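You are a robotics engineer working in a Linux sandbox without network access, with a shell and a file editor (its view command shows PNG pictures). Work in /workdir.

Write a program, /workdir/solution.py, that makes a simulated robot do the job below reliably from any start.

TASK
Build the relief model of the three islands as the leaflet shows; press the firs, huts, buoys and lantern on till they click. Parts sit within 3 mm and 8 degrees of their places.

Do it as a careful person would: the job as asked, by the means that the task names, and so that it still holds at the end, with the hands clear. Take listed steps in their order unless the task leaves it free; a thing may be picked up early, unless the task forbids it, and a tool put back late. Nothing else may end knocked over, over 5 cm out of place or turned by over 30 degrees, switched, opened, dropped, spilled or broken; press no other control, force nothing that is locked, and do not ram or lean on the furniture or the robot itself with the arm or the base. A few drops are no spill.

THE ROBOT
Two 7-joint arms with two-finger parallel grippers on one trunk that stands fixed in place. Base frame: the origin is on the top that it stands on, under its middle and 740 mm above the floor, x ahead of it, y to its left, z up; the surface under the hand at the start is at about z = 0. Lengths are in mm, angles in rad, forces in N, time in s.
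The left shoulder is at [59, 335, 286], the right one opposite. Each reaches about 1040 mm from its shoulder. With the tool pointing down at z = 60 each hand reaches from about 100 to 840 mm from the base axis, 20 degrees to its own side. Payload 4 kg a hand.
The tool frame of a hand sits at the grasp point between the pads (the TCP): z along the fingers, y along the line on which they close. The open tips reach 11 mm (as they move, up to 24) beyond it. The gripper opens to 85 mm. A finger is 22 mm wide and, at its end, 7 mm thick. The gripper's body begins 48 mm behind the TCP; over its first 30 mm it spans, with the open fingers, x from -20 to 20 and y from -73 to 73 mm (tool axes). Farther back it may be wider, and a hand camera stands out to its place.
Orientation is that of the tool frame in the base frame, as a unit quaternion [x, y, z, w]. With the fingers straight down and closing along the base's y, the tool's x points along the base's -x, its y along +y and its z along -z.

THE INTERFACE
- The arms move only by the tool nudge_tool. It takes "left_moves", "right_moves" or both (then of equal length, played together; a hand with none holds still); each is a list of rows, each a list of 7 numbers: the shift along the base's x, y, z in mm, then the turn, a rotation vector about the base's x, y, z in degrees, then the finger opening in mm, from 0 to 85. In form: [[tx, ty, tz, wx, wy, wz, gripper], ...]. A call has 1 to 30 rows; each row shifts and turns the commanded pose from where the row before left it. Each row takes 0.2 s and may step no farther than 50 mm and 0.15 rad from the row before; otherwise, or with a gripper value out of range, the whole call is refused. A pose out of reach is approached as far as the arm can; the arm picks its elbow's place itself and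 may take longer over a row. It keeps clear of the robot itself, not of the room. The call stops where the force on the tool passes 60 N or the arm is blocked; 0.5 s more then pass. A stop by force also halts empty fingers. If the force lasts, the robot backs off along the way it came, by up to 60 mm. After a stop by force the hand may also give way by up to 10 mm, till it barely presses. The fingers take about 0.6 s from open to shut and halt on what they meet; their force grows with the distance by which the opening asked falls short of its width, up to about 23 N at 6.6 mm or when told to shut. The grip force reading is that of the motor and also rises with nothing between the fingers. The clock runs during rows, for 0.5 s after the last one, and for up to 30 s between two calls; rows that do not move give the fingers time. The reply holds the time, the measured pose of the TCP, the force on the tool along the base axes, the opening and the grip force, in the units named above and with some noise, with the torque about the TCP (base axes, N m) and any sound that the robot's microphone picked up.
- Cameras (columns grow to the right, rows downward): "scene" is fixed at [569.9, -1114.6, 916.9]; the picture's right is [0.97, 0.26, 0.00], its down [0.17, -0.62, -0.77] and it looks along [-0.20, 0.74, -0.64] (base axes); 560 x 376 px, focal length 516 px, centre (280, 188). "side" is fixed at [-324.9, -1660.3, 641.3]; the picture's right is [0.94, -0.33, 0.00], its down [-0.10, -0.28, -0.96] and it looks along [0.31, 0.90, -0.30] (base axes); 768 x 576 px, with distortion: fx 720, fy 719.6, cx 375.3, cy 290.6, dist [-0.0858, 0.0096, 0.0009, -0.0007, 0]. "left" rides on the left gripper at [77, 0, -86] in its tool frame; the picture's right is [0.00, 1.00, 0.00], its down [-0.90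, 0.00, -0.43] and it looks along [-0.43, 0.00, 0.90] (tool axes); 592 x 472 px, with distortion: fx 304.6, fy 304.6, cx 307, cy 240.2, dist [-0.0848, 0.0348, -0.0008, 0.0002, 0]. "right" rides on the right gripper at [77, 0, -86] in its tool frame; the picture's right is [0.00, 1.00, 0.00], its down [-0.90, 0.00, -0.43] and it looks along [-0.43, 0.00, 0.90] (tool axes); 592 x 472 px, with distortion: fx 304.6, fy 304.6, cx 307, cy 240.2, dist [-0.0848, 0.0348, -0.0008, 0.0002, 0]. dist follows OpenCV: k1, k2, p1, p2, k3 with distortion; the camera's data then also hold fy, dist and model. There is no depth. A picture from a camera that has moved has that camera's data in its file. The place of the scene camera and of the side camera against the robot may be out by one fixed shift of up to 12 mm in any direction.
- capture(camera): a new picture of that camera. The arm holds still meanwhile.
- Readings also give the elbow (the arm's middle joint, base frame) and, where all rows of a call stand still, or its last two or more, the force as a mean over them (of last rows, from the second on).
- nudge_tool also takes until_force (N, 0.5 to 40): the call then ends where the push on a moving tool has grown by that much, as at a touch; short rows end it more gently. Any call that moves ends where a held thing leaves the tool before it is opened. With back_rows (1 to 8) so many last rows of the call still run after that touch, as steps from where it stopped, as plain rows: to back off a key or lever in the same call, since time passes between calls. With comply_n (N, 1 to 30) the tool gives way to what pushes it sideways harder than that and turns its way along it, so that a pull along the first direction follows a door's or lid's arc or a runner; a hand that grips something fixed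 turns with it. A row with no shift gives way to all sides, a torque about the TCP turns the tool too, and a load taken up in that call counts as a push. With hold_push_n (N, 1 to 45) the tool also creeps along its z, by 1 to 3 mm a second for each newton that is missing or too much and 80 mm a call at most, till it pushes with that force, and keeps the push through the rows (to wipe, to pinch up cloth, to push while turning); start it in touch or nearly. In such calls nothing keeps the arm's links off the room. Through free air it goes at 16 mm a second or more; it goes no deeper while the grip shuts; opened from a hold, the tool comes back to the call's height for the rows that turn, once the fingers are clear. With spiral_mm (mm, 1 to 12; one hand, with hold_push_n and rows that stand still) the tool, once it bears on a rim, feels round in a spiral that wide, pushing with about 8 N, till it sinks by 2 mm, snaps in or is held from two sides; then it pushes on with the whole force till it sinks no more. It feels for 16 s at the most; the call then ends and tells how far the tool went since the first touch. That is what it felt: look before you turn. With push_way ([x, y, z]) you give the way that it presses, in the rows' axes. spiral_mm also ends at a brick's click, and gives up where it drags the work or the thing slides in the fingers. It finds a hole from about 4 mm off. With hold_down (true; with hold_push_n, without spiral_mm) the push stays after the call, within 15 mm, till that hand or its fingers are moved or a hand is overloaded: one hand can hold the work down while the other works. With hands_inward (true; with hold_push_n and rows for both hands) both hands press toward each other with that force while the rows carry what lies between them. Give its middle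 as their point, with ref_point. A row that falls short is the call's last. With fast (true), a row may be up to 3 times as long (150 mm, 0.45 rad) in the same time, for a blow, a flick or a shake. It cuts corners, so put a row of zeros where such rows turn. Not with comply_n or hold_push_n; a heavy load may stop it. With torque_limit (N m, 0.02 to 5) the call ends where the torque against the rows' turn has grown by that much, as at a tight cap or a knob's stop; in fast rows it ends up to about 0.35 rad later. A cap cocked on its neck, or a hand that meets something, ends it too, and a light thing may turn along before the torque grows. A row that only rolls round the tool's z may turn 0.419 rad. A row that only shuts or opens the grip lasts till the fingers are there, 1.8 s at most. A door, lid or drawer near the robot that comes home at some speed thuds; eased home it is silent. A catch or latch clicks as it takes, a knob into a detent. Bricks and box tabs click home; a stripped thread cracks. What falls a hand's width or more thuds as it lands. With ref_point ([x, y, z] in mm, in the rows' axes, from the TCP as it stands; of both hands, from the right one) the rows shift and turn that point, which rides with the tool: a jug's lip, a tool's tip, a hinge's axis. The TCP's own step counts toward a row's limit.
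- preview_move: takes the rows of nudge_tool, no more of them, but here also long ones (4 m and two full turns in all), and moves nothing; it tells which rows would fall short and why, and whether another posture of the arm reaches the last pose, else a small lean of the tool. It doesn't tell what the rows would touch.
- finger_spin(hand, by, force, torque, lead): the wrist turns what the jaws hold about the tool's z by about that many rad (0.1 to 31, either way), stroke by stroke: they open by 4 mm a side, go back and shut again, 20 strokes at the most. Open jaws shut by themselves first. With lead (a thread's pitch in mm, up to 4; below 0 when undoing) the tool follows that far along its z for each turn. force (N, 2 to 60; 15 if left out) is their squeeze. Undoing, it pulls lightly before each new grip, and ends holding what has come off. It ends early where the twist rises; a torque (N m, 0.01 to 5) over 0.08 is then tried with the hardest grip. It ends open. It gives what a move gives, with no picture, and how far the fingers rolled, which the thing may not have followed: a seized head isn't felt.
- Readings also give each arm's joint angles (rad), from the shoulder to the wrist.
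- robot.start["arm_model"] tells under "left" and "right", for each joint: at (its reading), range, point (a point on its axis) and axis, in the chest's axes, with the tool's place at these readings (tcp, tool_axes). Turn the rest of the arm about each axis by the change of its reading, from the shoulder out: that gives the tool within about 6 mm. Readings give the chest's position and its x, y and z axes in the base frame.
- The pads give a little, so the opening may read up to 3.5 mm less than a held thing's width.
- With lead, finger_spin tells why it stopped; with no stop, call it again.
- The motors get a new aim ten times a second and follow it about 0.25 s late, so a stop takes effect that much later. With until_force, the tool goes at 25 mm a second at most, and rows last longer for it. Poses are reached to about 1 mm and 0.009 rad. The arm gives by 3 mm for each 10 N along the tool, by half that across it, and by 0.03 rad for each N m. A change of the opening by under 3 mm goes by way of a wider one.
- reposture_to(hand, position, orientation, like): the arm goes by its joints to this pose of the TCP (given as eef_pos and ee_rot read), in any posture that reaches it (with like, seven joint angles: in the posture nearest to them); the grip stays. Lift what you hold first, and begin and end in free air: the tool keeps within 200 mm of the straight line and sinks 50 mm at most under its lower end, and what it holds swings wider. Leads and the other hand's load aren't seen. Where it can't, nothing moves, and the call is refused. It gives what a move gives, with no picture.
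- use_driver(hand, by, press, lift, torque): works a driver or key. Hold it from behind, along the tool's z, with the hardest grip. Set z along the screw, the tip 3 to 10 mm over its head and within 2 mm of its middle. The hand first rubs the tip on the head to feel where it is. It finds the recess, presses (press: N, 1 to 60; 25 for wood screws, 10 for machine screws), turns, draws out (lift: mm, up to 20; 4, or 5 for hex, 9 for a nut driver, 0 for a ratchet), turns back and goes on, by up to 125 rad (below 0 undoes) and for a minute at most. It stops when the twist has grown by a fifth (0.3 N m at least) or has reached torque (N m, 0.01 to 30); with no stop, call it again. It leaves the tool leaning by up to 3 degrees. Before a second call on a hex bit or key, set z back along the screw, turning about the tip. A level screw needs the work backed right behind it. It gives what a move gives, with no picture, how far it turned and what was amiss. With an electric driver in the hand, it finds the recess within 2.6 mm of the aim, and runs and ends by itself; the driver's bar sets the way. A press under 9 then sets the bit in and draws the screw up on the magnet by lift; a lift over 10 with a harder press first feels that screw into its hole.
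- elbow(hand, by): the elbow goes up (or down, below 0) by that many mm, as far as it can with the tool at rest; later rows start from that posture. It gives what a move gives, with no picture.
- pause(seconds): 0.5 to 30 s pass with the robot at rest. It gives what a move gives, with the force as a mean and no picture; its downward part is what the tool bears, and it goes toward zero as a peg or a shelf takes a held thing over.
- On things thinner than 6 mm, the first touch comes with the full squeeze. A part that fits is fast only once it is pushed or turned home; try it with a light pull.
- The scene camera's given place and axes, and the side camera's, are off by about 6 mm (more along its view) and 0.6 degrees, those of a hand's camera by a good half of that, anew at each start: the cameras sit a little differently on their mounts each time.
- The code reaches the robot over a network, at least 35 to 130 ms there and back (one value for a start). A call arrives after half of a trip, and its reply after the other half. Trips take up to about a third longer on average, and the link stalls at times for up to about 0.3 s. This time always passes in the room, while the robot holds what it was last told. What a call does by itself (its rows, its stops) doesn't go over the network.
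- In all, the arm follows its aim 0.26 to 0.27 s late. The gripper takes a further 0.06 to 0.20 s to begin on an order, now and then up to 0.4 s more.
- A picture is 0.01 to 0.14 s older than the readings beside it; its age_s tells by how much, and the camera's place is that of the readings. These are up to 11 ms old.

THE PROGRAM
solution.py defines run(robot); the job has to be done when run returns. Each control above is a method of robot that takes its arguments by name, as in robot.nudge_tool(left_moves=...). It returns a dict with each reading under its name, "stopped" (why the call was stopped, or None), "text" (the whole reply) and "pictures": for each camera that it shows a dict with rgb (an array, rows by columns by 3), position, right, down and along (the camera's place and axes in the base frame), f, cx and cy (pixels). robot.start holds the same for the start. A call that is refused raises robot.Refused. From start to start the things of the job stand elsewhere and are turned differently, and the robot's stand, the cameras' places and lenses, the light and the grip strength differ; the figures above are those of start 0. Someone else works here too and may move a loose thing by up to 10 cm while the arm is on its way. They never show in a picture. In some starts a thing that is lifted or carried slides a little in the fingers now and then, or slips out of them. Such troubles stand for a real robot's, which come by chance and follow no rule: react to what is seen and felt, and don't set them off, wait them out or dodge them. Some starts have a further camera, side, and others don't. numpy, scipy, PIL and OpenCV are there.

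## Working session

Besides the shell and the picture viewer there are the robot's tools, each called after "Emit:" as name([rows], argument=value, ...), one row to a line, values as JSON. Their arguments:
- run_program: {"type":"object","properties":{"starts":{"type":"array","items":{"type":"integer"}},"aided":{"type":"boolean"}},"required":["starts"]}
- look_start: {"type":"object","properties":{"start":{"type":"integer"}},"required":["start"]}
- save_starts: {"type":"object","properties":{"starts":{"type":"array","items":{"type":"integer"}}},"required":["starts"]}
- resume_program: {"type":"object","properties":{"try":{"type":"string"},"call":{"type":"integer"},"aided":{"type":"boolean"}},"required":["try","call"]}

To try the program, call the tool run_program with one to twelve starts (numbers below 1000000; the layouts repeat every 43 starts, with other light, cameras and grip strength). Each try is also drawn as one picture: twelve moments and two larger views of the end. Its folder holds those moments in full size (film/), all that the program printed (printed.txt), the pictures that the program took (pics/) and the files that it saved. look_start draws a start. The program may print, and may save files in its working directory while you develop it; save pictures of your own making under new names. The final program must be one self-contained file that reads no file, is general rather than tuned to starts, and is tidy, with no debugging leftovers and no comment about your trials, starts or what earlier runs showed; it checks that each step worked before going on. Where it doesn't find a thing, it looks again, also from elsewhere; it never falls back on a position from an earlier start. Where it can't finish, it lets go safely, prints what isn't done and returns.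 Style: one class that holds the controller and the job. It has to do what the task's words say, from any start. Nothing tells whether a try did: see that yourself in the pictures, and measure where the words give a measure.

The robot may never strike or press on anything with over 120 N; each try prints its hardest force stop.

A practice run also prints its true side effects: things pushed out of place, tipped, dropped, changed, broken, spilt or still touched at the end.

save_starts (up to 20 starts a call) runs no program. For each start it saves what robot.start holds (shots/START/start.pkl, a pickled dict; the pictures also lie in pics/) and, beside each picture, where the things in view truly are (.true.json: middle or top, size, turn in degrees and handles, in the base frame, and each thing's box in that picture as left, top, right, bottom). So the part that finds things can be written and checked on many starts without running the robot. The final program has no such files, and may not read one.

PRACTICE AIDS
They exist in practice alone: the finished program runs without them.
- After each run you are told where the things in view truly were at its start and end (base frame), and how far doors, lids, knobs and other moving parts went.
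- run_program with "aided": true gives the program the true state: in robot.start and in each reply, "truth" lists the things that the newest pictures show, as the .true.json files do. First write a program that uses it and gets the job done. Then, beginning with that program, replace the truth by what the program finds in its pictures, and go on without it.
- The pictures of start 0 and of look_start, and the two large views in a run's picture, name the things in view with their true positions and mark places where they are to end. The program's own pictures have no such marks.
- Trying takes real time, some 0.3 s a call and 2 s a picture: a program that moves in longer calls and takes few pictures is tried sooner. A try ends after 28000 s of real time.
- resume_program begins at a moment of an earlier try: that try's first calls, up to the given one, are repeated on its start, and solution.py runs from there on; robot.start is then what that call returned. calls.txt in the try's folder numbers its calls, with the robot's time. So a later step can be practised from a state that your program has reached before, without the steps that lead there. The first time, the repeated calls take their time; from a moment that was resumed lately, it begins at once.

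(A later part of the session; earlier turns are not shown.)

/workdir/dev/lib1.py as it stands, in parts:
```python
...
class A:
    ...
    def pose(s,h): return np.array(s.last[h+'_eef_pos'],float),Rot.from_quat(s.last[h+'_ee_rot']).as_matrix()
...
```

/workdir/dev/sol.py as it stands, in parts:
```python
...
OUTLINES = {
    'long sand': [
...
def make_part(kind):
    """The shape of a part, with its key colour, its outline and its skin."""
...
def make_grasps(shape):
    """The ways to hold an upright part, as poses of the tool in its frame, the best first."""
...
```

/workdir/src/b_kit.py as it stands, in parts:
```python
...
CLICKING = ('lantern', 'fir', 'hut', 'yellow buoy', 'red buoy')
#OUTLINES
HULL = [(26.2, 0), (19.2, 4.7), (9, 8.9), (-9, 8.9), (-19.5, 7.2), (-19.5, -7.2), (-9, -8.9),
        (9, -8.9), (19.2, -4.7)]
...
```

```bash
cd /workdir; sed -n 500,1011p src/g_builder.py
```

```text
        The hand comes in by rise, from above or else aslant along its fingers. It should roll its
        wrist little from the angle roll, and avoid the poses at which it has had setbacks.
        """
        tools = [pose @ grasp.pose for pose in poses]
        options = []
        for number, joints in self.reachable(arm, tools, rise, room, slack, aslant):
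            tool = tools[number]
            cost = 0.25 * abs(joints[6] - roll) + (costs[number] if costs else 0)
            for other in arm.shunned:
                if distance(tool, other) < 40:
                    cost += (2 + 2 * (abs(tool[:3, 1] @ other[:3, 1]) > 0.8)
                             + 2 * (angle_between(tool, other) < 12))
            options.append(Record(pose=poses[number], tool=tool, joints=joints, cost=cost,
                                  above=backed_off(tool, rise, aslant)))
        best = None
        for option in sorted(options, key=lambda option: option.cost):
            if best and option.cost >= best.cost:
                break
            way = [option.tool] + (between(option.tool, option.above, 20) if aslant else [])
            for spare, cramped in ((16, 0), (9, 1.5)):
                opening = min(grasp.width + spare, WIDE_OPEN)
                hulls = [gripper_hull(round(width)) for width in (opening, grasp.width)]
                gap = min(self.hand_gap(tool, hulls, room, standing=True) for tool in way)
                cost = option.cost + cramped + max(slack + 6 - gap, 0) / 2
                if gap > slack and (best is None or cost < best.cost):
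                    best = Record(**{**vars(option), 'cost': cost, 'opening': opening})
        return best

    def take_station(self, arm, part, poses, grasp, room, slack=3.0):
        return self.station(arm, poses, grasp, room, HOVER, self.joints(arm)[6], slack=slack,
                            aslant=by_post(part))

    def seat_station(self, arm, step, grasp, room, roll, slack=3.0):
        """The station that seats the step's part, with the camera over the board if it can be."""
        seat = self.board @ step.seat
        seats = turned_copies(seat) if self.shapes[step.kind].turned else [seat]
        costs = [distance(pose @ grasp.pose @ CAMERA_IN_TOOL, shifted(self.board, 150 * UP)) / 100
                 for pose in seats]
        return self.station(arm, seats, grasp, room, step.entry + CLEARING, roll, costs, slack)

    def seaters(self, step):
        """The arms and grasps that can seat the step's part, and their stations, the best first."""
        rooms = [(arm, self.room_for(arm, planned=True)) for arm in self.arms
                 if arm.calibrated or arm.reluctance < AWKWARD]
        for grasp, (arm, room) in product(self.grasps[step.kind], rooms):
            station = self.seat_station(arm, step, grasp, room, self.joints(arm)[6])
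            if station:
                yield arm, grasp, station

    def free_places(self, step, near):
        """Upright poses on the bare table, with costs; low where a hand can take the part home."""
        shape = self.shapes[step.kind]
        free = self.bare.astype(np.uint8)
        for thing, pose in self.known_things():
            corners = (apply(pose, thing.vertices) - TABLE[0, 0])[:, :2] / CELL
            cv2.fillConvexPoly(free, cv2.convexHull(corners.round().astype(np.int32)), 0)
        room = ndimage.distance_transform_edt(free)[::3, ::3].ravel() * CELL
        spots = TABLE[::3, ::3].reshape(-1, 3)
        crowding = np.maximum(shape.size / 2 + 50 - room, 0)
        spot_costs = crowding / 12 + np.linalg.norm(spots - near, axis=1) / 200
        spot_costs[(crowding > 42) | (spots[:, 0] < 60)] = np.inf
        poses, costs = [], []
        while len(poses) < 400 and spot_costs.min() < np.inf:
            best = spots[spot_costs.argmin()]
            poses += [frame(best, yaw) @ frame(-shape.middle * (1, 1, 0))
                      for yaw in range(0, 360, 30)]
            costs += [spot_costs.min()] * 12
            spot_costs[np.linalg.norm(spots - best, axis=1) < 65] = np.inf
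        handy = np.zeros(len(poses), bool)
        for arm, grasp, _ in islice(self.seaters(step), 6):
            room, tools = self.room_for(arm, planned=True), [pose @ grasp.pose for pose in poses]
            for number, _ in self.reachable(arm, tools, HOVER, room, slack=8):
                hulls = [gripper_hull(round(grasp.width + 9))]
                handy[number] |= self.hand_gap(tools[number], hulls, room, standing=True) > 8
        if shape.turned:
            handy = handy.reshape(-1, 12).any(1).repeat(12)
        costs = np.array(costs) + 8 * ~handy
        return [Record(pose=poses[k], cost=costs[k]) for k in np.argsort(costs, kind='stable')[:180]]

    def free_station(self, arm, shape, grasp, places, room, roll):
        """The best station at which to let the part go on one of the free places, or None."""
        best = None
        for cost, release in sorted(releases(shape, grasp), key=lambda option: option[0]):
            if best and cost + places[0].cost >= best.cost:
                break
            station = self.station(arm, [place.pose @ release for place in places], grasp, room,
                                   CLEARING, roll, [cost + place.cost for place in places], slack=6)
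            if station and (best is None or station.cost < best.cost):
                best = station
        return best

    def plan(self, part, grasps, find_station):
        """The best way for one hand to take the part to a station, or None."""
        any_way_round = part.shape.turned and grasps is self.grasps[part.kind]
        sources = turned_copies(part.pose) if any_way_round else [part.pose]
        best = None
        for arm in sorted(self.arms, key=lambda arm: arm is not self.working):
            room, trials = self.room_for(arm, part, planned=True), 0
            change = 1.2 * (arm is not self.working) if arm.calibrated else arm.reluctance
            for grasp in grasps:
                if best and change + grasp.outlook >= best.cost:
                    break
                take = self.take_station(arm, part, sources, grasp, room)
                put = take and find_station(arm, grasp, room, take.joints[6])
                cost = change + grasp.cost + take.cost + put.cost if put else np.inf
                if put and (best is None or cost < best.cost):
                    best = Record(arm=arm, part=part, grasp=grasp, take=take, put=put, cost=cost)
                trials += bool(put)
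                if trials == 8:
                    break
        return best

    def plan_relay(self, step, part):
        """The best way to bring the part to a free place of the table, or None."""
        def release(arm, grasp, *terms):
            return self.free_station(arm, part.shape, grasp, places, *terms)

        places = self.free_places(step, part.middle)
        plan = not part.astray and self.plan(part, self.grasps[step.kind], release)
        if plan and plan.take.cost < AWKWARD:
            return plan
        return cheapest(plan, self.plan(part, loose_grasps(part.shape, part.pose), release))

    def choose(self, step):
        """Plans how to take the next part for the step: one that is astray, else the nearest.

        If no hand can well bring a part straight to its seat, the plan takes it to a free place.
        """
        def seat(arm, *terms):
            return self.seat_station(arm, step, *terms)

        parts = sorted(self.parts_for(step)[0], key=lambda part: (
            not part.astray, distance(part.pose, self.working.aim)))
        for part in parts:
            direct = not part.astray and self.plan(part, self.grasps[step.kind], seat)
            plan = direct
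            if not direct or direct.take.cost >= AWKWARD:
                plan = cheapest(direct, self.plan_relay(step, part))
            if plan:
                return Record(**vars(plan), direct=plan is direct)
        self.drop_parts(parts[:1])
        step.misses += 1
        raise RuntimeError(f'no hand can take the {step.kind}')

    # ------------------------------------------------------------ handling parts

    def confirm(self, part, view):
        """The part as a close view shows it; it may have been moved since it was last seen."""
        match = fit_resting(view, part.shape, part.pose)
        self.debug('confirm', match.score, match.share, match.middle - part.middle, part.quality)
        stayed = part.quality > 0.5 and distance(match.pose, part.pose) < 4
        self.drop_parts([part])
        if match.score > (0.3 if part.astray else 0.42 if stayed else 0.6):
            self.note_part(match, max(part.quality, 0.95), part.astray)
        self.take_stock(view, least=0.7)
        for found in sorted(self.parts, key=lambda found: -found.quality):
            if found.kind == part.kind and distance(found.pose, part.pose) < 20:
                return found
        self.working.errand = None
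        raise RuntimeError(f'the {part.kind} is not where it was seen')

    def approach(self, step):
        """Brings an open hand over a part for the step; returns the plan, checked from there."""
        for _ in range(4):
            plan = self.choose(step)
            arm, part, pose = plan.arm, plan.part, plan.take.pose
            arm.errand = plan.take.tool
            if not arm.calibrated:
                self.calibrate(arm)
                continue
            self.work_with(arm)
            self.grip(arm, plan.take.opening)
            self.travel(arm, plan.take.above, plan.take.joints)
            plan.part = found = self.confirm(part, self.look(arm))
            upright = found.shape.turned and not found.astray
            pose = frame(found.pose[:3, 3], heading_of(pose)) if upright else found.pose
            plan.take = self.take_station(arm, found, [pose], plan.grasp,
                                          self.room_for(arm, found), slack=1.5)
            if plan.take and found.astray == part.astray and self.is_near(arm, plan.take.above):
                return plan
        raise RuntimeError(f'the hand did not get over the {step.kind}')

    def is_near(self, arm, pose):
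        return distance(pose, arm.aim) < 15 and angle_between(pose, arm.aim) < 20

    def pick(self, plan):
        """Takes the part up, and notes how it sits in the fingers."""
        arm, part, take = plan.arm, plan.part, plan.take
        self.grip(arm, take.opening)
        across, back = take.tool[:3, 1], (take.above - take.tool)[:3, 3]
        way = unit(back - (back @ across) * across)
        way *= np.ptp(apply(part.pose, part.shape.vertices) @ way).clip(0, 45) + 4
        self.move_to(arm, shifted(take.tool, way))
        if not any(self.advance(arm, (take.tool - arm.aim)[:3, 3], 4)
                   or arm.aim[2, 3] < take.tool[2, 3] + 2.5 for _ in range(2)):
            self.glide(arm, shifted(arm.aim, way), step=8)
            self.drop_parts([part])
            raise RuntimeError(f'the fingers met something beside the {part.kind}')
        self.grip(arm, 0)
        self.drop_parts([part])
        tool, width = self.tool(arm), self.width(arm)
        self.debug('pick', (tool - take.tool)[:3, 3], width - plan.grasp.width)
        if not -5 - 0.15 * width * part.astray < width - plan.grasp.width < 4:
            self.grip(arm, max(take.opening, width + 9))
            self.glide(arm, shifted(arm.aim, way), step=8)
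            raise RuntimeError(f'the fingers did not close on the {part.kind}')
        off_centre = (inverse(tool) @ take.tool)[1, 3] * tool[:3, 1]
        arm.load = make_load(part.shape, inverse(tool) @ shifted(take.pose, -off_centre), width)
        arm.source = take.tool
        if by_post(part):
            self.advance(arm, 0.7 * back, 10)
        self.lift(arm)

    def pegs_at(self, arm):
        """Points on the pegs that the load is close to, and may hang on."""
        pegs = apply(self.board, self.peg_shape.skin)
        load = apply(arm.aim @ arm.load.pose, arm.load.shape.skin)
        return pegs[cKDTree(load[:, :2]).query(pegs[:, :2])[0] < 12]

    def lift(self, arm):
        """Lifts the load gently off the ground and off any peg, to which it gives way."""
        pegs = self.pegs_at(arm)
        foot = lowest_point([arm.load.hull], arm.aim)
        top = arm.aim[2, 3] + max(pegs[:, 2].max(initial=0) + 6 - foot, 12)
        for _ in range(10):
            if (self.advance(arm, (top - arm.aim[2, 3]) * UP, 4 if len(pegs) else 10)
                    or arm.aim[2, 3] > top - 2):
                return
            if not len(pegs):
                break
            middle = apply(arm.aim @ arm.load.pose, arm.load.shape.middle)
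            self.give_way(arm, pegs[np.linalg.norm(pegs - middle, axis=1).argmin()], UP, (1, 1, 1))
        kind = arm.load.kind
        self.let_go(arm, self.width(arm) + 9, 25 * UP)
        raise RuntimeError(f'the {kind} is caught on something')

    def check_grip(self, arm, view):
        """Finds how the held part sits in the fingers now; it may have slid or tipped in them."""
        shape, pose = arm.load.shape, view.tool @ arm.load.pose
        play = (1, 0.5, 0.25, 1, 0.01, 0.01) if shape.turned else (1, 0.5, 0.08, 0.01, 0.01, 3)
        match = fit([view], shape, pose, play, (8, 5, 3, 2), frame(yaw=heading_of(view.tool))[:3, :3])
        pads = view.tool @ frame((0, 0, finger_tip(arm.load.width) - 4))
        starts = [match.pose]
        if match.score < 0.7:
            starts += [pads @ twist((x, 0, z, 0, pitch, 0)) @ inverse(pads) @ pose
                       for x in (0, -6, 6) for z in (0, 4) for pitch in (0, -12, 12)]
        slid = best_of(fit([view], shape, start, (2, 0.5, 3, 1, 8, 3), (12, 8, 5, 3, 2),
                           view.tool[:3, :3]) for start in starts)
        # A part slides down but never up; if it seems to, its distance has been misjudged.
        risen = (slid.pose @ inverse(pose) @ pads - pads)[2, 3]
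        ray = unit(slid.middle - view.pose[:3, 3])
        slid.pose = shifted(slid.pose, ray * np.clip(risen / max(-ray[2], 0.3), 0, 3))
        self.debug('grip', match.score, (match.pose - pose)[:3, 3] @ view.tool[:3, :3], slid.score, (slid.pose - pose)[:3, 3] @ view.tool[:3, :3], angle_between(slid.pose, match.pose), self.width(arm) - arm.load.width)
        if slid.score > match.score + 0.12:
            match = slid
            self.debug('SLID')
        if match.score < 0.4:
            arm.errand = None
            raise RuntimeError(f'the {shape.kind} sits badly in the fingers')
        arm.load = make_load(shape, inverse(view.tool) @ match.pose, self.width(arm))

    def held(self, arm):
        """The grasp that the hand has on its load."""
        return Record(pose=inverse(arm.load.pose), width=arm.load.width)

    def line_up(self, arm, step):
        """Brings the held part over its pegs; returns the station that seats it."""
        for looks in range(5):
            station = self.seat_station(arm, step, self.held(arm), self.room_for(arm),
                                        self.joints(arm)[6], slack=0)
            if station is None:
                raise RuntimeError(f'the {step.kind} cannot be put on with this grip')
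            arm.errand = station.tool
            if looks and self.is_near(arm, station.above):
                return station
            self.carry(arm, station)
            view = self.look(arm)
            self.check_grip(arm, view)
            if not self.track_board(covered(view, [(arm.load.shape, view.tool @ arm.load.pose)])):
                self.put_down(arm, step)
                self.find_board_again()
                raise RuntimeError('the board is not where it was')
        raise RuntimeError(f'the {step.kind} could not be lined up')

    def give_way(self, arm, pivot, way, axes):
        """Bears lightly along the way, then shifts and turns the load as the pegs push it.

        It turns about the pivot, and only about those of the base's axes that are marked.
        """
        start = arm.aim
        self.follow(arm, [shifted(start, 2 * way)] * 4)
        force = np.array(self.reading[arm.hand + '_mean force'])
        couple = self.reading[arm.hand + '_moment'] - np.cross(pivot - start[:3, 3], force) / 1000
        turn = np.clip(20 * np.sign(couple) * np.maximum(np.abs(couple) - 0.03, 0), -1.2, 1.2)
        yielding = twist((*np.clip(0.22 * force[:2], -1, 1), 0, *(turn * axes)))
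        self.debug('feel', force, couple * 100, axes, self.tool(arm)[:3, 3] - start[:3, 3])
        self.follow(arm, [frame(pivot) @ yielding @ frame(-pivot) @ start] * 2)

    def insert(self, arm, step, seated):
        """Slides the held part down its pegs; returns how far the tool stays above seated."""
        def left():
            return self.tool(arm)[2, 3] - seated[2, 3]

        self.move_to(arm, shifted(seated, (step.entry + 8) * UP))
        self.sounds = ''
        self.advance(arm, -12.5 * UP, 3)
        for number, force in enumerate((4, 4, 5, 5, 5, 6, 6, 6, 7, 8, 9, 10)):
            if left() > step.entry + 2 or number > 1 and left() > step.entry - 1.5:
                break
            depth = np.clip(step.entry - left(), 0, arm.load.shape.high[2])
            pegs = [x for x, top in step.pegs if top > min(left(), step.entry - 1)]
            pivot = apply(arm.aim @ arm.load.pose, (np.mean(pegs), 0, depth / 2))
            self.give_way(arm, pivot, -UP, (depth > 6, depth > 6, len(pegs) > 1))
            pressing = step.clicks and left() < step.entry - 3
            self.advance(arm, -max(left() + 4, 2) * UP, max(force, 8 * pressing))
            self.debug('low', left(), (self.tool(arm) - seated)[:2, 3], np.array(self.reading[arm.hand + '_ft_force']), self.sounds)
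            if left() < 1.5 or 'snap' in self.sounds or number > 1 and left() < 3.5:
                break
        if step.clicks and 'snap' not in self.sounds and left() < 3.5:
            self.push_down(arm, 12)
            self.debug('push', self.tool(arm)[:3, 3] - seated[:3, 3], self.sounds)
        return left()

    def let_go(self, arm, opening, way):
        """Opens the fingers and draws the hand back by way, then up."""
        self.last_seen[arm.load.kind], arm.load = arm.aim[:3, 3], None
        self.grip(arm, opening)
        clear = shifted(arm.aim, way)
        self.follow(arm, between(arm.aim, clear, 4) + between(clear, shifted(clear, 50 * UP), 15))

    def height_seen(self, view, step):
        """How far above its seat the view shows the step's part; None if it isn't on its pegs."""
        shape = self.shapes[step.kind]
        self.track_board(covered(view, [(shape, self.board @ step.seat)]))
        seat = self.board @ step.seat
        spread = (0.3, 0.3, 4, 0.5, 0.5 if shape.turned else 2, 0.5)
        match = best_of(fit([view], shape, shifted(seat, rise * UP), spread, axes=seat[:3, :3])
                        for rise in np.arange(0, step.entry + 1, 6))
        self.debug('seen', match.score, match.share, (match.pose - seat)[:3, 3])
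        height = match.middle[2] - apply(seat, shape.middle)[2]
        return height if match.score > 0.45 and height > -5 else None

    def press_home(self, arm, step, station):
        """Pushes the part down with the finger tips; returns how much too high they felt its top."""
        shape = self.shapes[step.kind]
        self.grip(arm, max(0.45 * (shape.high[1] - shape.low[1]), 8))
        start = shape.high[2] + min(step.entry, 20)
        self.move_to(arm, shifted(station.tool, start * UP))
        self.advance(arm, -start * UP, 6)
        self.push_down(arm, 16)
        felt = lowest_point(self.hulls(arm), arm.aim) - step.seat[2, 3] - shape.high[2]
        self.debug('press', felt, self.sounds)
        self.glide(arm, shifted(station.tool, (step.entry + 65) * UP))
        self.grip(arm, station.opening)
        return felt

    def see_home(self, arm, step, station):
        """Checks that the part sits on its seat, and has clicked if it should; else presses it.

        One view tells a height only roughly, so a click or the touch of a press counts for more.
        """
        felt = np.inf
        for presses in range(4):
            height = self.height_seen(self.look(arm), step)
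            if height is None:
                raise RuntimeError(f'the {step.kind} is not on its pegs')
            clicked = self.sounds.rfind('snap') > self.sounds.rfind('pop')
            sure = clicked if step.clicks else felt < 1.5
            if height < 6 and sure or height < 3 and (presses > 1 or not step.clicks):
                step.done = True
                return
            felt = self.press_home(arm, step, station)
        step.stuck = True
        raise RuntimeError(f'the {step.kind} does not go home')

    def put_on(self, arm, step):
        """Slides the held part onto its pegs and lets go; where it misses, it looks again."""
        for offset in (0, 0, 1.5, -1.5):
            station = self.line_up(arm, step)
            seated = shifted(station.tool, offset * np.cross(station.tool[:3, 1], UP))
            left = self.insert(arm, step, seated)
            if left < step.entry - 4:
                self.let_go(arm, station.opening, (step.entry + 10 - left) * UP)
                return self.see_home(arm, step, station)
            self.lift(arm)
        raise RuntimeError(f'the {step.kind} did not go on its pegs')

    def put_down(self, arm, step):
        """Sets the held part on a free place of the table."""
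        shape = arm.load.shape
        station = self.free_station(arm, shape, self.held(arm), self.free_places(step, arm.aim[:3, 3]),
                                    self.room_for(arm), self.joints(arm)[6])
        if station is None:
            raise RuntimeError(f'there is no room to put the {shape.kind} down')
        self.debug('put down', station.cost, station.pose[:3, 3], tilt_of(station.pose), 180 - tilt_of(station.tool))
        arm.errand = station.tool
        self.carry(arm, station)
        self.advance(arm, -(CLEARING + 3) * UP, 3)
        self.glide(arm, shifted(arm.aim, UP))
        self.let_go(arm, station.opening, -25 * unit(station.tool[:3, 2] - UP))
        if tilt_of(station.pose) < 25:
            place = frame(station.pose[:3, 3] * (1, 1, 0), heading_of(station.pose))
            self.note_part(Record(shape=shape, pose=place), 0.5)

    def set_down_here(self, arm):
        """Lowers the load onto whatever is under it, and lets go."""
        self.advance(arm, -(lowest_point([arm.load.hull], arm.aim) + 3) * UP, 3)
        self.let_go(arm, self.width(arm) + 9, 25 * UP)

    def free_hand(self, step):
        """Gets the hand empty and clear of things, as it may not be after a setback."""
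        arm = self.working
        if arm.load:
            self.lift(arm)
            if not any(self.succeeds(self.put_down, arm, step) or not arm.load for _ in range(3)):
                self.set_down_here(arm)
        if self.hand_gap(arm.aim, self.hulls(arm), self.room_for(arm)) < 35 or not arm.opening:
            self.grip(arm, arm.opening or self.width(arm) + 9)
            self.advance(arm, max(85 - lowest_point(self.hulls(arm), arm.aim), 10) * UP, 10)

    def finish_on_pegs(self, step):
        """Sees the step's part home if it has landed on its pegs; tells whether it has."""
        seat = self.board @ step.seat
        for part in [] if step.stuck else self.parts_for(step)[0]:
            offset = inverse(seat) @ part.pose
            askew = tilt_of(offset) if part.shape.turned else angle_between(seat, part.pose)
            if np.linalg.norm(offset[:2, 3]) < 4 and offset[2, 3] < step.entry - 1 and askew < 12:
                step.stuck = True
                self.drop_parts([part])
                for arm, _, station in self.seaters(step):
                    if not arm.calibrated:
                        self.calibrate(arm)
                    self.work_with(arm)
                    self.grip(arm, station.opening)
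                    self.travel(arm, shifted(station.tool, (step.entry + 65) * UP), station.joints)
                    self.sounds = ''
                    self.see_home(arm, step, station)
                    break
                return True
        return False

    # ------------------------------------------------------------ the job

    def attempt(self, step, in_doubt):
        """Brings a part to its seat, or at least to a better place."""
        self.free_hand(step)
        if in_doubt:
            self.find_board_again()
        if self.parts_for(step)[1]:
            self.search(step)
        if not self.parts_for(step)[0]:
            step.misses += 1
            raise RuntimeError(f'the {step.kind} was not found')
        if not self.finish_on_pegs(step):
            plan = self.approach(step)
            self.debug('plan', plan.arm.hand, plan.direct, plan.cost, plan.grasp.pose[:3, 3], 180 - tilt_of(plan.take.tool), 180 - tilt_of(plan.grasp.pose), plan.part.middle, plan.part.quality)
            self.pick(plan)
            step.stuck = False
            if plan.direct:
                self.put_on(plan.arm, step)
            else:
                self.put_down(plan.arm, step)

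    def succeeds(self, action, *terms):
        """Tells whether the action went without a setback; after one, the arms vary their ways."""
        for arm in self.arms:
            arm.errand = None
        try:
            action(*terms)
        except self.setbacks as setback:
            print(f'Setback: {setback}.', self.reading['clock'], self.robot.n)
            for arm in self.arms:
                arm.shunned += [] if arm.errand is None else [arm.errand]
            return False
        return True

    def get_ready(self):
        """Finds the board, calibrates a camera on it and looks for the parts."""
        self.locate_board()
        arms = sorted(self.arms, key=lambda arm: np.linalg.norm(arm.base - self.board[:3, 3]))
        if not any(self.succeeds(self.calibrate, arm) for arm in arms):
            raise RuntimeError('the board does not show clearly')
        self.survey()

    def do_step(self, step):
        for arm in self.arms:
            arm.shunned = []
        for number in range(ATTEMPTS):
            if step.done or step.misses > 2:
                break
            self.succeeds(self.attempt, step, number % 5 == 4)
        self.succeeds(self.free_hand, step)

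    def debug(self, *items):
        print('   ', *(f'{item:.2f}' if isinstance(item, float) else np.round(item, 1) if isinstance(item, np.ndarray) else item for item in items), file=self.robot.trace)

    def build(self):
        """Takes the steps in order; one that would cover an unfinished step is left out."""
        if any(self.succeeds(self.get_ready) for _ in range(2)):
            for number, step in enumerate(self.steps):
                self.debug('STEP', step.kind, self.reading['clock'], self.robot.n)
                if all(other.done for other in self.steps[:number] if other.site == step.site):
                    self.do_step(step)
        for arm in self.arms:
            self.succeeds(self.park, arm)
        left = [step.kind for step in self.steps if not step.done]
        print(f'Not done: {", ".join(left)}.' if left else 'The model is built.')


def run(robot):
    ReliefBuilder(robot).build()
```

```bash
cd /workdir/dev; cat w13.py; cat seat1.py; cat ed.py; python3 - <<'P'
import sol,numpy as np
for kind in ('round meadow','round rock','long hilltop'):
    sh=sol.make_part(kind)
    print(kind, sh.low, sh.high)
    gs=sol.make_grasps(sh)
    print(len(gs))
    for g in gs[:70]:
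        print('(%.1f %.1f p%d c%.1f w%.0f)'%(g.pose[0,3],g.pose[1,3],round(np.degrees(np.arctan2(g.pose[0,2],-g.pose[2,2]))),g.cost,g.width),end=' ')
    print()
P
```

```text
from w2 import *
sol_bite=sol.bite; sol.bite=lambda *a:9
G={k:sol.make_grasps(s) for k,s in SH.items()}
st=collections.defaultdict(lambda:[0,0,0,[]])
for f in sorted(glob.glob('/workdir/runs/02[01]_*/trace.txt')+glob.glob('/workdir/runs/019_*/trace.txt')):
    kind=None; cur=None
    for l in open(f):
        m=re.match(r'\s+STEP (.*?) [\d.]+ \d+',l)
        if m: kind=m[1]; cur=None
        m=re.match(r'\s+plan (\w+) (\w+) ([\d.]+) \[(.*?)\] ([\d.]+) ([\d.]+)',l)
        if m: cur=(kind,tuple(float(x) for x in m[4].split()),round(float(m[6]))); st[cur][0]+=1
        m=re.match(r'\s+pick \[(.*?)\]',l)
        if m and cur: st[cur][3].append(float(m[1].split()[2]))
        if cur and ('left the fingers' in l or 'sits badly' in l): st[cur][1]+=1
        if cur and 'SLID' in l: st[cur][2]+=1
rows=[]
for k,v in sorted(st.items()):
    s=SH[k[0]]
    if s.turned or k[2]==0: continue
    gs=[g for g in G[k[0]] if np.abs(g.pose[:3,3]-k[1]).max()<.16 and abs(180-tilt_of(g.pose)-k[2])<1]
    if gs:
        bt=[bite(s,gs[0].pose,gs[0].width,g) for g in (.15,.3,.5)]
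        rows.append((min(bt[0]),k,v[:3],round(np.mean(v[3]),1),np.round(bt,1).tolist()))
for r in sorted(rows)[:42]: print(*r[1:])
from cl import *
import sys

run='019_start15'
b,d=open_case(run,cases(run,'choose',539)[0]); b.parts=[]; b.bare[:]=True; b.bare[:,TABLE[0,:,0]>760]=False; b.unknown=np.zeros((0,3))
for a in b.arms: a.reluctance=2
for n in eval(sys.argv[1]):
    st,T=start(n); x=[x for x in T if 'board' in x['name']][0]
    b.board=frame((*x['centre'][:2],0),x['yaw']); out=[]
    for s in b.steps: s.done=False
    t=time.time()
    for s in b.steps:
        S=list(islice(b.seaters(s),3))
        if len(S)<3 or S[0][1].cost>1.6: out.append('%s:%d(%s)'%(s.kind,len(S),S and '%s%.0f'%(S[0][0].hand[0],180-tilt_of(S[0][1].pose))))
        s.done=True
    print(n,x['centre'][:2],x['yaw'],*out)
def edit(p,*pairs):
    p='/workdir/src/'+p; s=open(p).read()
    for x in pairs:
        if len(x)==2:
            a,b=x; assert s.count(a)==1,(s.count(a),a); s=s.replace(a,b)
        else:
            a,e,b=x; assert s.count(a)==1,(s.count(a),a); i=s.index(a); j=s.index(e,i) if e else len(s); s=s[:i]+b+s[j:]
    open(p,'w').write(s)
round meadow [-37.7 -23.4   0. ] [42.7 23.7 11. ]
144
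(2.5 -0.2 p0 c0.0 w47) (2.5 -0.2 p0 c0.0 w47) (-3.5 0.1 p0 c0.5 w47) (-3.5 0.1 p0 c0.5 w47) (8.5 -0.3 p0 c0.5 w47) (8.5 -0.3 p0 c0.5 w47) (4.0 -0.2 p-7 c0.7 w47) (1.0 -0.1 p7 c0.7 w47) (1.0 -0.1 p7 c0.7 w47) (4.0 -0.2 p-7 c0.7 w47) (-9.5 0.3 p0 c1.0 w47) (-9.5 0.3 p0 c1.0 w47) (14.5 -0.6 p0 c1.0 w46) (14.5 -0.6 p0 c1.0 w46) (-2.0 -0.0 p-7 c1.2 w47) (-5.0 0.1 p7 c1.2 w47) (-5.0 0.1 p7 c1.2 w47) (-2.0 -0.0 p-7 c1.2 w47) (10.0 -0.4 p-7 c1.2 w47) (6.9 -0.3 p7 c1.2 w47) (6.9 -0.3 p7 c1.2 w47) (10.0 -0.4 p-7 c1.2 w47) (5.6 -0.3 p-15 c1.5 w47) (-0.6 -0.0 p15 c1.5 w47) (-0.6 -0.0 p15 c1.5 w47) (5.6 -0.3 p-15 c1.5 w47) (-15.5 0.5 p0 c1.5 w47) (-15.5 0.5 p0 c1.5 w47) (20.4 1.2 p0 c1.5 w45) (20.4 1.2 p0 c1.5 w45) (-8.0 0.2 p-7 c1.7 w47) (-11.0 0.3 p7 c1.7 w47) (-11.0 0.3 p7 c1.7 w47) (-8.0 0.2 p-7 c1.7 w47) (12.9 -0.5 p7 c1.7 w46) (12.9 -0.5 p7 c1.7 w46) (16.0 -0.6 p-7 c1.8 w46) (16.0 -0.6 p-7 c1.8 w46) (-0.4 -0.1 p-15 c2.0 w47) (-6.6 0.2 p15 c2.0 w47) (-6.6 0.2 p15 c2.0 w47) (-0.4 -0.1 p-15 c2.0 w47) (5.4 -0.2 p15 c2.0 w47) (5.4 -0.2 p15 c2.0 w47) (6.7 -0.3 p-22 c2.2 w47) (-1.7 -0.0 p22 c2.2 w47) (-1.7 -0.0 p22 c2.2 w47) (6.7 -0.3 p-22 c2.2 w47) (-13.9 0.4 p-7 c2.2 w47) (-13.9 0.4 p-7 c2.2 w47) (18.8 1.0 p7 c2.2 w45) (18.8 1.0 p7 c2.2 w45) (-17.0 0.5 p7 c2.2 w47) (-17.0 0.5 p7 c2.2 w47) (11.6 -0.4 p-15 c2.3 w47) (11.6 -0.4 p-15 c2.3 w47) (22.0 1.3 p-7 c2.3 w45) (22.0 1.3 p-7 c2.3 w45) (-6.4 0.2 p-15 c2.5 w47) (-6.4 0.2 p-15 c2.5 w47) (11.4 -0.5 p15 c2.5 w46) (11.4 -0.5 p15 c2.5 w46) (-12.6 0.4 p15 c2.6 w47) (-12.6 0.4 p15 c2.6 w47) (0.7 -0.1 p-22 c2.7 w47) (-7.7 0.2 p22 c2.7 w47) (-7.7 0.2 p22 c2.7 w47) (0.7 -0.1 p-22 c2.7 w47) (4.3 -0.2 p22 c2.7 w47) (4.3 -0.2 p22 c2.7 w47) 
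round rock [-27.6 -18.9   0. ] [34.6 19.1 11. ]
118
(3.5 -0.3 p0 c0.0 w38) (3.5 -0.3 p0 c0.0 w38) (-2.5 0.1 p0 c0.5 w38) (-2.5 0.1 p0 c0.5 w38) (9.5 -0.4 p0 c0.5 w38) (9.5 -0.4 p0 c0.5 w38) (5.2 -0.5 p-7 c0.7 w38) (1.8 -0.2 p7 c0.7 w38) (1.8 -0.2 p7 c0.7 w38) (5.2 -0.5 p-7 c0.7 w38) (-8.5 0.5 p0 c1.0 w38) (-8.5 0.5 p0 c1.0 w38) (15.4 0.9 p0 c1.0 w37) (15.4 0.9 p0 c1.0 w37) (-0.8 -0.0 p-7 c1.2 w38) (-4.2 0.2 p7 c1.2 w38) (-4.2 0.2 p7 c1.2 w38) (-0.8 -0.0 p-7 c1.2 w38) (11.2 -0.4 p-7 c1.2 w38) (7.8 -0.3 p7 c1.2 w38) (7.8 -0.3 p7 c1.2 w38) (11.2 -0.4 p-7 c1.2 w38) (6.9 -0.6 p-15 c1.5 w38) (0.1 -0.1 p15 c1.5 w38) (0.1 -0.1 p15 c1.5 w38) (6.9 -0.6 p-15 c1.5 w38) (-6.8 0.4 p-7 c1.7 w38) (-10.2 0.6 p7 c1.7 w38) (-10.2 0.6 p7 c1.7 w38) (-6.8 0.4 p-7 c1.7 w38) (13.7 0.8 p7 c1.7 w37) (13.7 0.8 p7 c1.7 w37) (17.1 1.0 p-7 c1.8 w37) (17.1 1.0 p-7 c1.8 w37) (0.9 -0.2 p-15 c2.0 w38) (-5.9 0.3 p15 c2.0 w38) (-5.9 0.3 p15 c2.0 w38) (0.9 -0.2 p-15 c2.0 w38) (6.1 -0.2 p15 c2.0 w38) (6.1 -0.2 p15 c2.0 w38) (8.1 -0.7 p-22 c2.2 w38) (-1.1 -0.0 p22 c2.2 w38) (-1.1 -0.0 p22 c2.2 w38) (8.1 -0.7 p-22 c2.2 w38) (12.9 -0.5 p-15 c2.5 w38) (12.9 -0.5 p-15 c2.5 w38) (-5.0 0.3 p-15 c2.5 w38) (-5.0 0.3 p-15 c2.5 w38) (12.0 0.6 p15 c2.5 w37) (12.0 0.6 p15 c2.5 w37) (2.1 -0.2 p-22 c2.7 w38) (-7.1 0.4 p22 c2.7 w38) (-7.1 0.4 p22 c2.7 w38) (2.1 -0.2 p-22 c2.7 w38) (4.9 -0.2 p22 c2.7 w38) (4.9 -0.2 p22 c2.7 w38) (-11.9 0.7 p15 c2.9 w38) (-11.9 0.7 p15 c2.9 w38) (9.0 -0.7 p-30 c3.0 w38) (-2.1 0.1 p30 c3.0 w38) (-2.1 0.1 p30 c3.0 w38) (9.0 -0.7 p-30 c3.0 w38) (-3.8 0.2 p-22 c3.2 w38) (-3.8 0.2 p-22 c3.2 w38) (10.8 0.6 p22 c3.2 w37) (10.8 0.6 p22 c3.2 w37) (18.9 1.1 p-15 c3.5 w37) (18.9 1.1 p-15 c3.5 w37) (2.9 -0.3 p-30 c3.5 w38) (-7.9 0.5 p30 c3.5 w38) 
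long hilltop [-36.  -15.7   0. ] [36.2 15.6 11. ]
122
(0.1 0.5 p0 c0.0 w30) (0.1 0.5 p0 c0.0 w30) (-5.9 0.4 p0 c0.5 w30) (-5.9 0.4 p0 c0.5 w30) (6.1 -0.0 p0 c0.5 w30) (6.1 -0.0 p0 c0.5 w30) (1.9 0.4 p-7 c0.7 w30) (1.9 0.4 p-7 c0.7 w30) (-1.7 0.5 p7 c0.8 w30) (-1.7 0.5 p7 c0.8 w30) (-11.9 0.2 p0 c1.0 w29) (-11.9 0.2 p0 c1.0 w29) (11.9 -1.1 p0 c1.0 w29) (11.9 -1.1 p0 c1.0 w29) (-4.1 0.4 p-7 c1.2 w30) (-4.1 0.4 p-7 c1.2 w30) (4.3 0.2 p7 c1.2 w30) (4.3 0.2 p7 c1.2 w30) (7.9 -0.3 p-7 c1.3 w30) (7.9 -0.3 p-7 c1.3 w30) (-7.7 0.3 p7 c1.3 w30) (-7.7 0.3 p7 c1.3 w30) (3.7 0.3 p-15 c1.5 w30) (3.7 0.3 p-15 c1.5 w30) (-17.6 -1.4 p0 c1.5 w28) (-17.6 -1.4 p0 c1.5 w28) (17.7 -2.4 p0 c1.5 w28) (17.7 -2.4 p0 c1.5 w28) (-10.1 0.3 p-7 c1.7 w29) (-13.7 0.1 p7 c1.7 w29) (-13.7 0.1 p7 c1.7 w29) (-10.1 0.3 p-7 c1.7 w29) (10.1 -0.8 p7 c1.7 w29) (10.1 -0.8 p7 c1.7 w29) (13.7 -1.5 p-7 c1.8 w29) (13.7 -1.5 p-7 c1.8 w29) (-2.3 0.5 p-15 c2.0 w30) (-2.3 0.5 p-15 c2.0 w30) (2.5 0.5 p15 c2.0 w30) (2.5 0.5 p15 c2.0 w30) (-15.9 -1.1 p-7 c2.2 w28) (-19.4 -1.7 p7 c2.2 w28) (-19.4 -1.7 p7 c2.2 w28) (-15.9 -1.1 p-7 c2.2 w28) (15.9 -2.1 p7 c2.2 w28) (15.9 -2.1 p7 c2.2 w28) (19.5 -2.7 p-7 c2.3 w28) (19.5 -2.7 p-7 c2.3 w28) (-3.5 0.6 p15 c2.5 w30) (-3.5 0.6 p15 c2.5 w30) (-8.3 0.4 p-15 c2.5 w29) (-8.3 0.4 p-15 c2.5 w29) (8.3 -0.5 p15 c2.5 w29) (8.3 -0.5 p15 c2.5 w29) (1.2 0.6 p22 c2.7 w30) (1.2 0.6 p22 c2.7 w30) (-1.0 0.5 p-22 c3.0 w30) (-1.0 0.5 p-22 c3.0 w30) (-14.0 -0.8 p-15 c3.0 w28) (-14.0 -0.8 p-15 c3.0 w28) (14.0 -1.8 p15 c3.0 w28) (14.0 -1.8 p15 c3.0 w28) (-15.6 -0.1 p15 c3.1 w29) (-15.6 -0.1 p15 c3.1 w29) (-7.0 0.5 p-22 c3.2 w29) (-7.0 0.5 p-22 c3.2 w29) (7.0 -0.3 p22 c3.2 w29) (7.0 -0.3 p22 c3.2 w29) (0.2 0.8 p30 c3.7 w30) (0.2 0.8 p30 c3.7 w30) 
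```

```bash
cd /workdir; cat > build.sh <<'E'
#!/bin/bash
cd /workdir/src
python3 - <<'P'
import glob,re
s='\n\n'.join(open(f).read().strip('\n')+'\n' for f in sorted(glob.glob('?_*.py')))
s=s.replace('#OUTLINES\n',open('outlines.txt').read())
open('/workdir/dev/sol.py','w').write(s)
s=re.sub(r'    def debug\(.*\n.*\n\n','',s)
s=re.sub(r' *self\.debug\(.*\n','',s)
s=s.replace(", self.reading['clock'], self.robot.n)",")")
open('/workdir/dev/final.py','w').write(s)
compile(s,'final','exec')
for i,l in enumerate(s.split('\n')):
    if len(l)>100 or 'debug' in l or 'robot.n)' in l: print(i+1,len(l),l.strip()[:70])
P
E
./build.sh; cat src/outlines.txt | head -20; cat dev/rec.py
```

```text
1418 101 points = strip.T[(x > back - 40) & (x < front + 40) & (z > lowest - (1
1575 104 for pose in (self.board, find_board(view, self.board_shape)[1])])
1675 101 and np.hypot(*match.middle[:2]) > POST_FOOT and table_around(view, mat
1720 112 view = self.look_at(spot, 320, heading=heading_of(self.tool(self.worki
1726 108 for stray, share in sorted(strays(view, self.shapes[step.kind], self.k
1727 108 found: np.linalg.norm(found[0] - around) - 400 * min(found[1], 0.5)):
1830 101 return [Record(pose=poses[k], cost=costs[k]) for k in np.argsort(costs
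1991 102 match = fit([view], shape, pose, play, (8, 5, 3, 2), frame(yaw=heading
2088 101 """Pushes the part down with the finger tips; returns how much too hig
2134 103 station = self.free_station(arm, shape, self.held(arm), self.free_plac
OUTLINES = {
    'long sand': [
        (-68.9, -7.6), (-67.9, -11.8), (-64.2, -15.7), (-49.4, -23.3), (-40.6, -25.8),
        (-25.6, -27.2), (8.4, -24.2), (48.2, -28.0), (58.3, -27.6), (64.1, -26.5), (95.2, -14.5),
        (100.3, -11.6), (102.5, -8.6), (102.8, -5.4), (100.6, 0.1), (96.6, 4.8), (87.9, 11.6),
        (79.4, 15.6), (55.0, 20.5), (37.9, 26.3), (26.8, 28.0), (9.9, 28.0), (-1.8, 26.5),
        (-22.5, 21.7), (-47.2, 19.6), (-55.3, 17.1), (-58.4, 15.2), (-60.5, 12.9), (-68.2, -4.0)],
    'long meadow': [
        (-54.6, -7.1), (-53.7, -9.9), (-51.7, -12.1), (-35.8, -20.4), (-30.6, -20.1),
        (-26.1, -21.9), (-15.5, -22.4), (2.6, -21.0), (5.5, -20.0), (17.2, -19.9), (24.1, -21.5),
        (45.1, -24.0), (56.4, -22.5), (84.5, -11.6), (88.4, -9.2), (90.0, -4.7), (87.5, 0.5),
        (84.3, 4.3), (77.9, 9.4), (70.6, 13.0), (51.1, 16.9), (32.0, 22.9), (14.0, 23.5),
        (3.3, 22.4), (-15.5, 18.2), (-34.7, 16.3), (-42.5, 14.3), (-45.5, 12.2), (-47.2, 10.2),
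        (-50.1, 2.4), (-53.6, -2.6)],
    'long forest': [
        (-45.6, -6.5), (-44.7, -9.0), (-40.4, -12.8), (-34.0, -16.9), (-29.0, -18.4),
        (-21.6, -19.0), (-3.6, -17.1), (17.9, -20.0), (26.8, -18.8), (34.9, -13.8), (43.0, -10.5),
        (46.2, -8.0), (47.1, -4.8), (46.0, -0.3), (44.1, 3.1), (39.3, 8.1), (33.7, 11.7),
        (22.0, 14.1), (12.3, 19.2), (1.4, 19.8), (-8.3, 19.2), (-17.9, 15.8), (-24.0, 14.4),
        (-27.6, 14.8), (-34.1, 13.7), (-38.4, 12.1), (-40.6, 10.0), (-44.9, -2.6)],
import sys,pickle,os,time,copy,numpy as np
class Rec:
    """recording proxy"""
    def __init__(s,robot,replay=None,upto=0):
        s.r=robot; s.Refused=robot.Refused; s.f=open('log.pkl','wb'); s.replay=replay; s.upto=upto; s.n=0; s.trace=open('trace.txt','w',buffering=1)
        s.start=replay[0][2] if replay else robot.start
        s.put('start',{},s.start)
    def put(s,m,kw,rep):
        import cv2
        if isinstance(rep,dict):
            rep=dict(rep); rep['pictures']={k:dict(p,rgb=cv2.imencode('.png',p['rgb'],[cv2.IMWRITE_PNG_COMPRESSION,1])[1]) for k,p in (rep.get('pictures') or {}).items()}
        pickle.dump((m,kw,rep),s.f); s.f.flush()
    def __getattr__(s,m):
        def call(**kw):
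            s.n+=1
            if s.replay and s.n<=s.upto:
                m0,kw0,rep=s.replay[s.n]
                assert m0==m,(s.n,m0,m)
                s.put(m,kw0,rep)
                if isinstance(rep,str): raise s.Refused(rep)
                return rep
            try: rep=getattr(s.r,m)(**kw)
            except s.Refused as e:
                s.put(m,kw,str(e)); raise
            s.put(m,kw,rep); return rep
        return call
def load(path):
    import cv2
    out=[]
    with open(path if path.endswith('.pkl') else path+'/log.pkl','rb') as f:
        while True:
            try: m,kw,rep=pickle.load(f)
            except Exception: break
            if isinstance(rep,dict):
                for p in rep['pictures'].values(): p['rgb']=cv2.imdecode(p['rgb'],1)
            out.append((m,kw,rep))
    return out
class Refused(Exception): pass
class End(BaseException): pass
class Replay:
    Refused=Refused
    def __init__(s,log): s.log=log; s.start=log[0][2]; s.n=0; s.trace=sys.stdout
    def __getattr__(s,m):
        def call(**kw):
            s.n+=1
            if s.n>=len(s.log): raise End('end of log')
            m0,kw0,rep=s.log[s.n]
            if m0!=m: raise End('diverged at %d: %s vs %s'%(s.n,m0,m))
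            if isinstance(rep,str): raise Refused(rep)
            return rep
        return call
```

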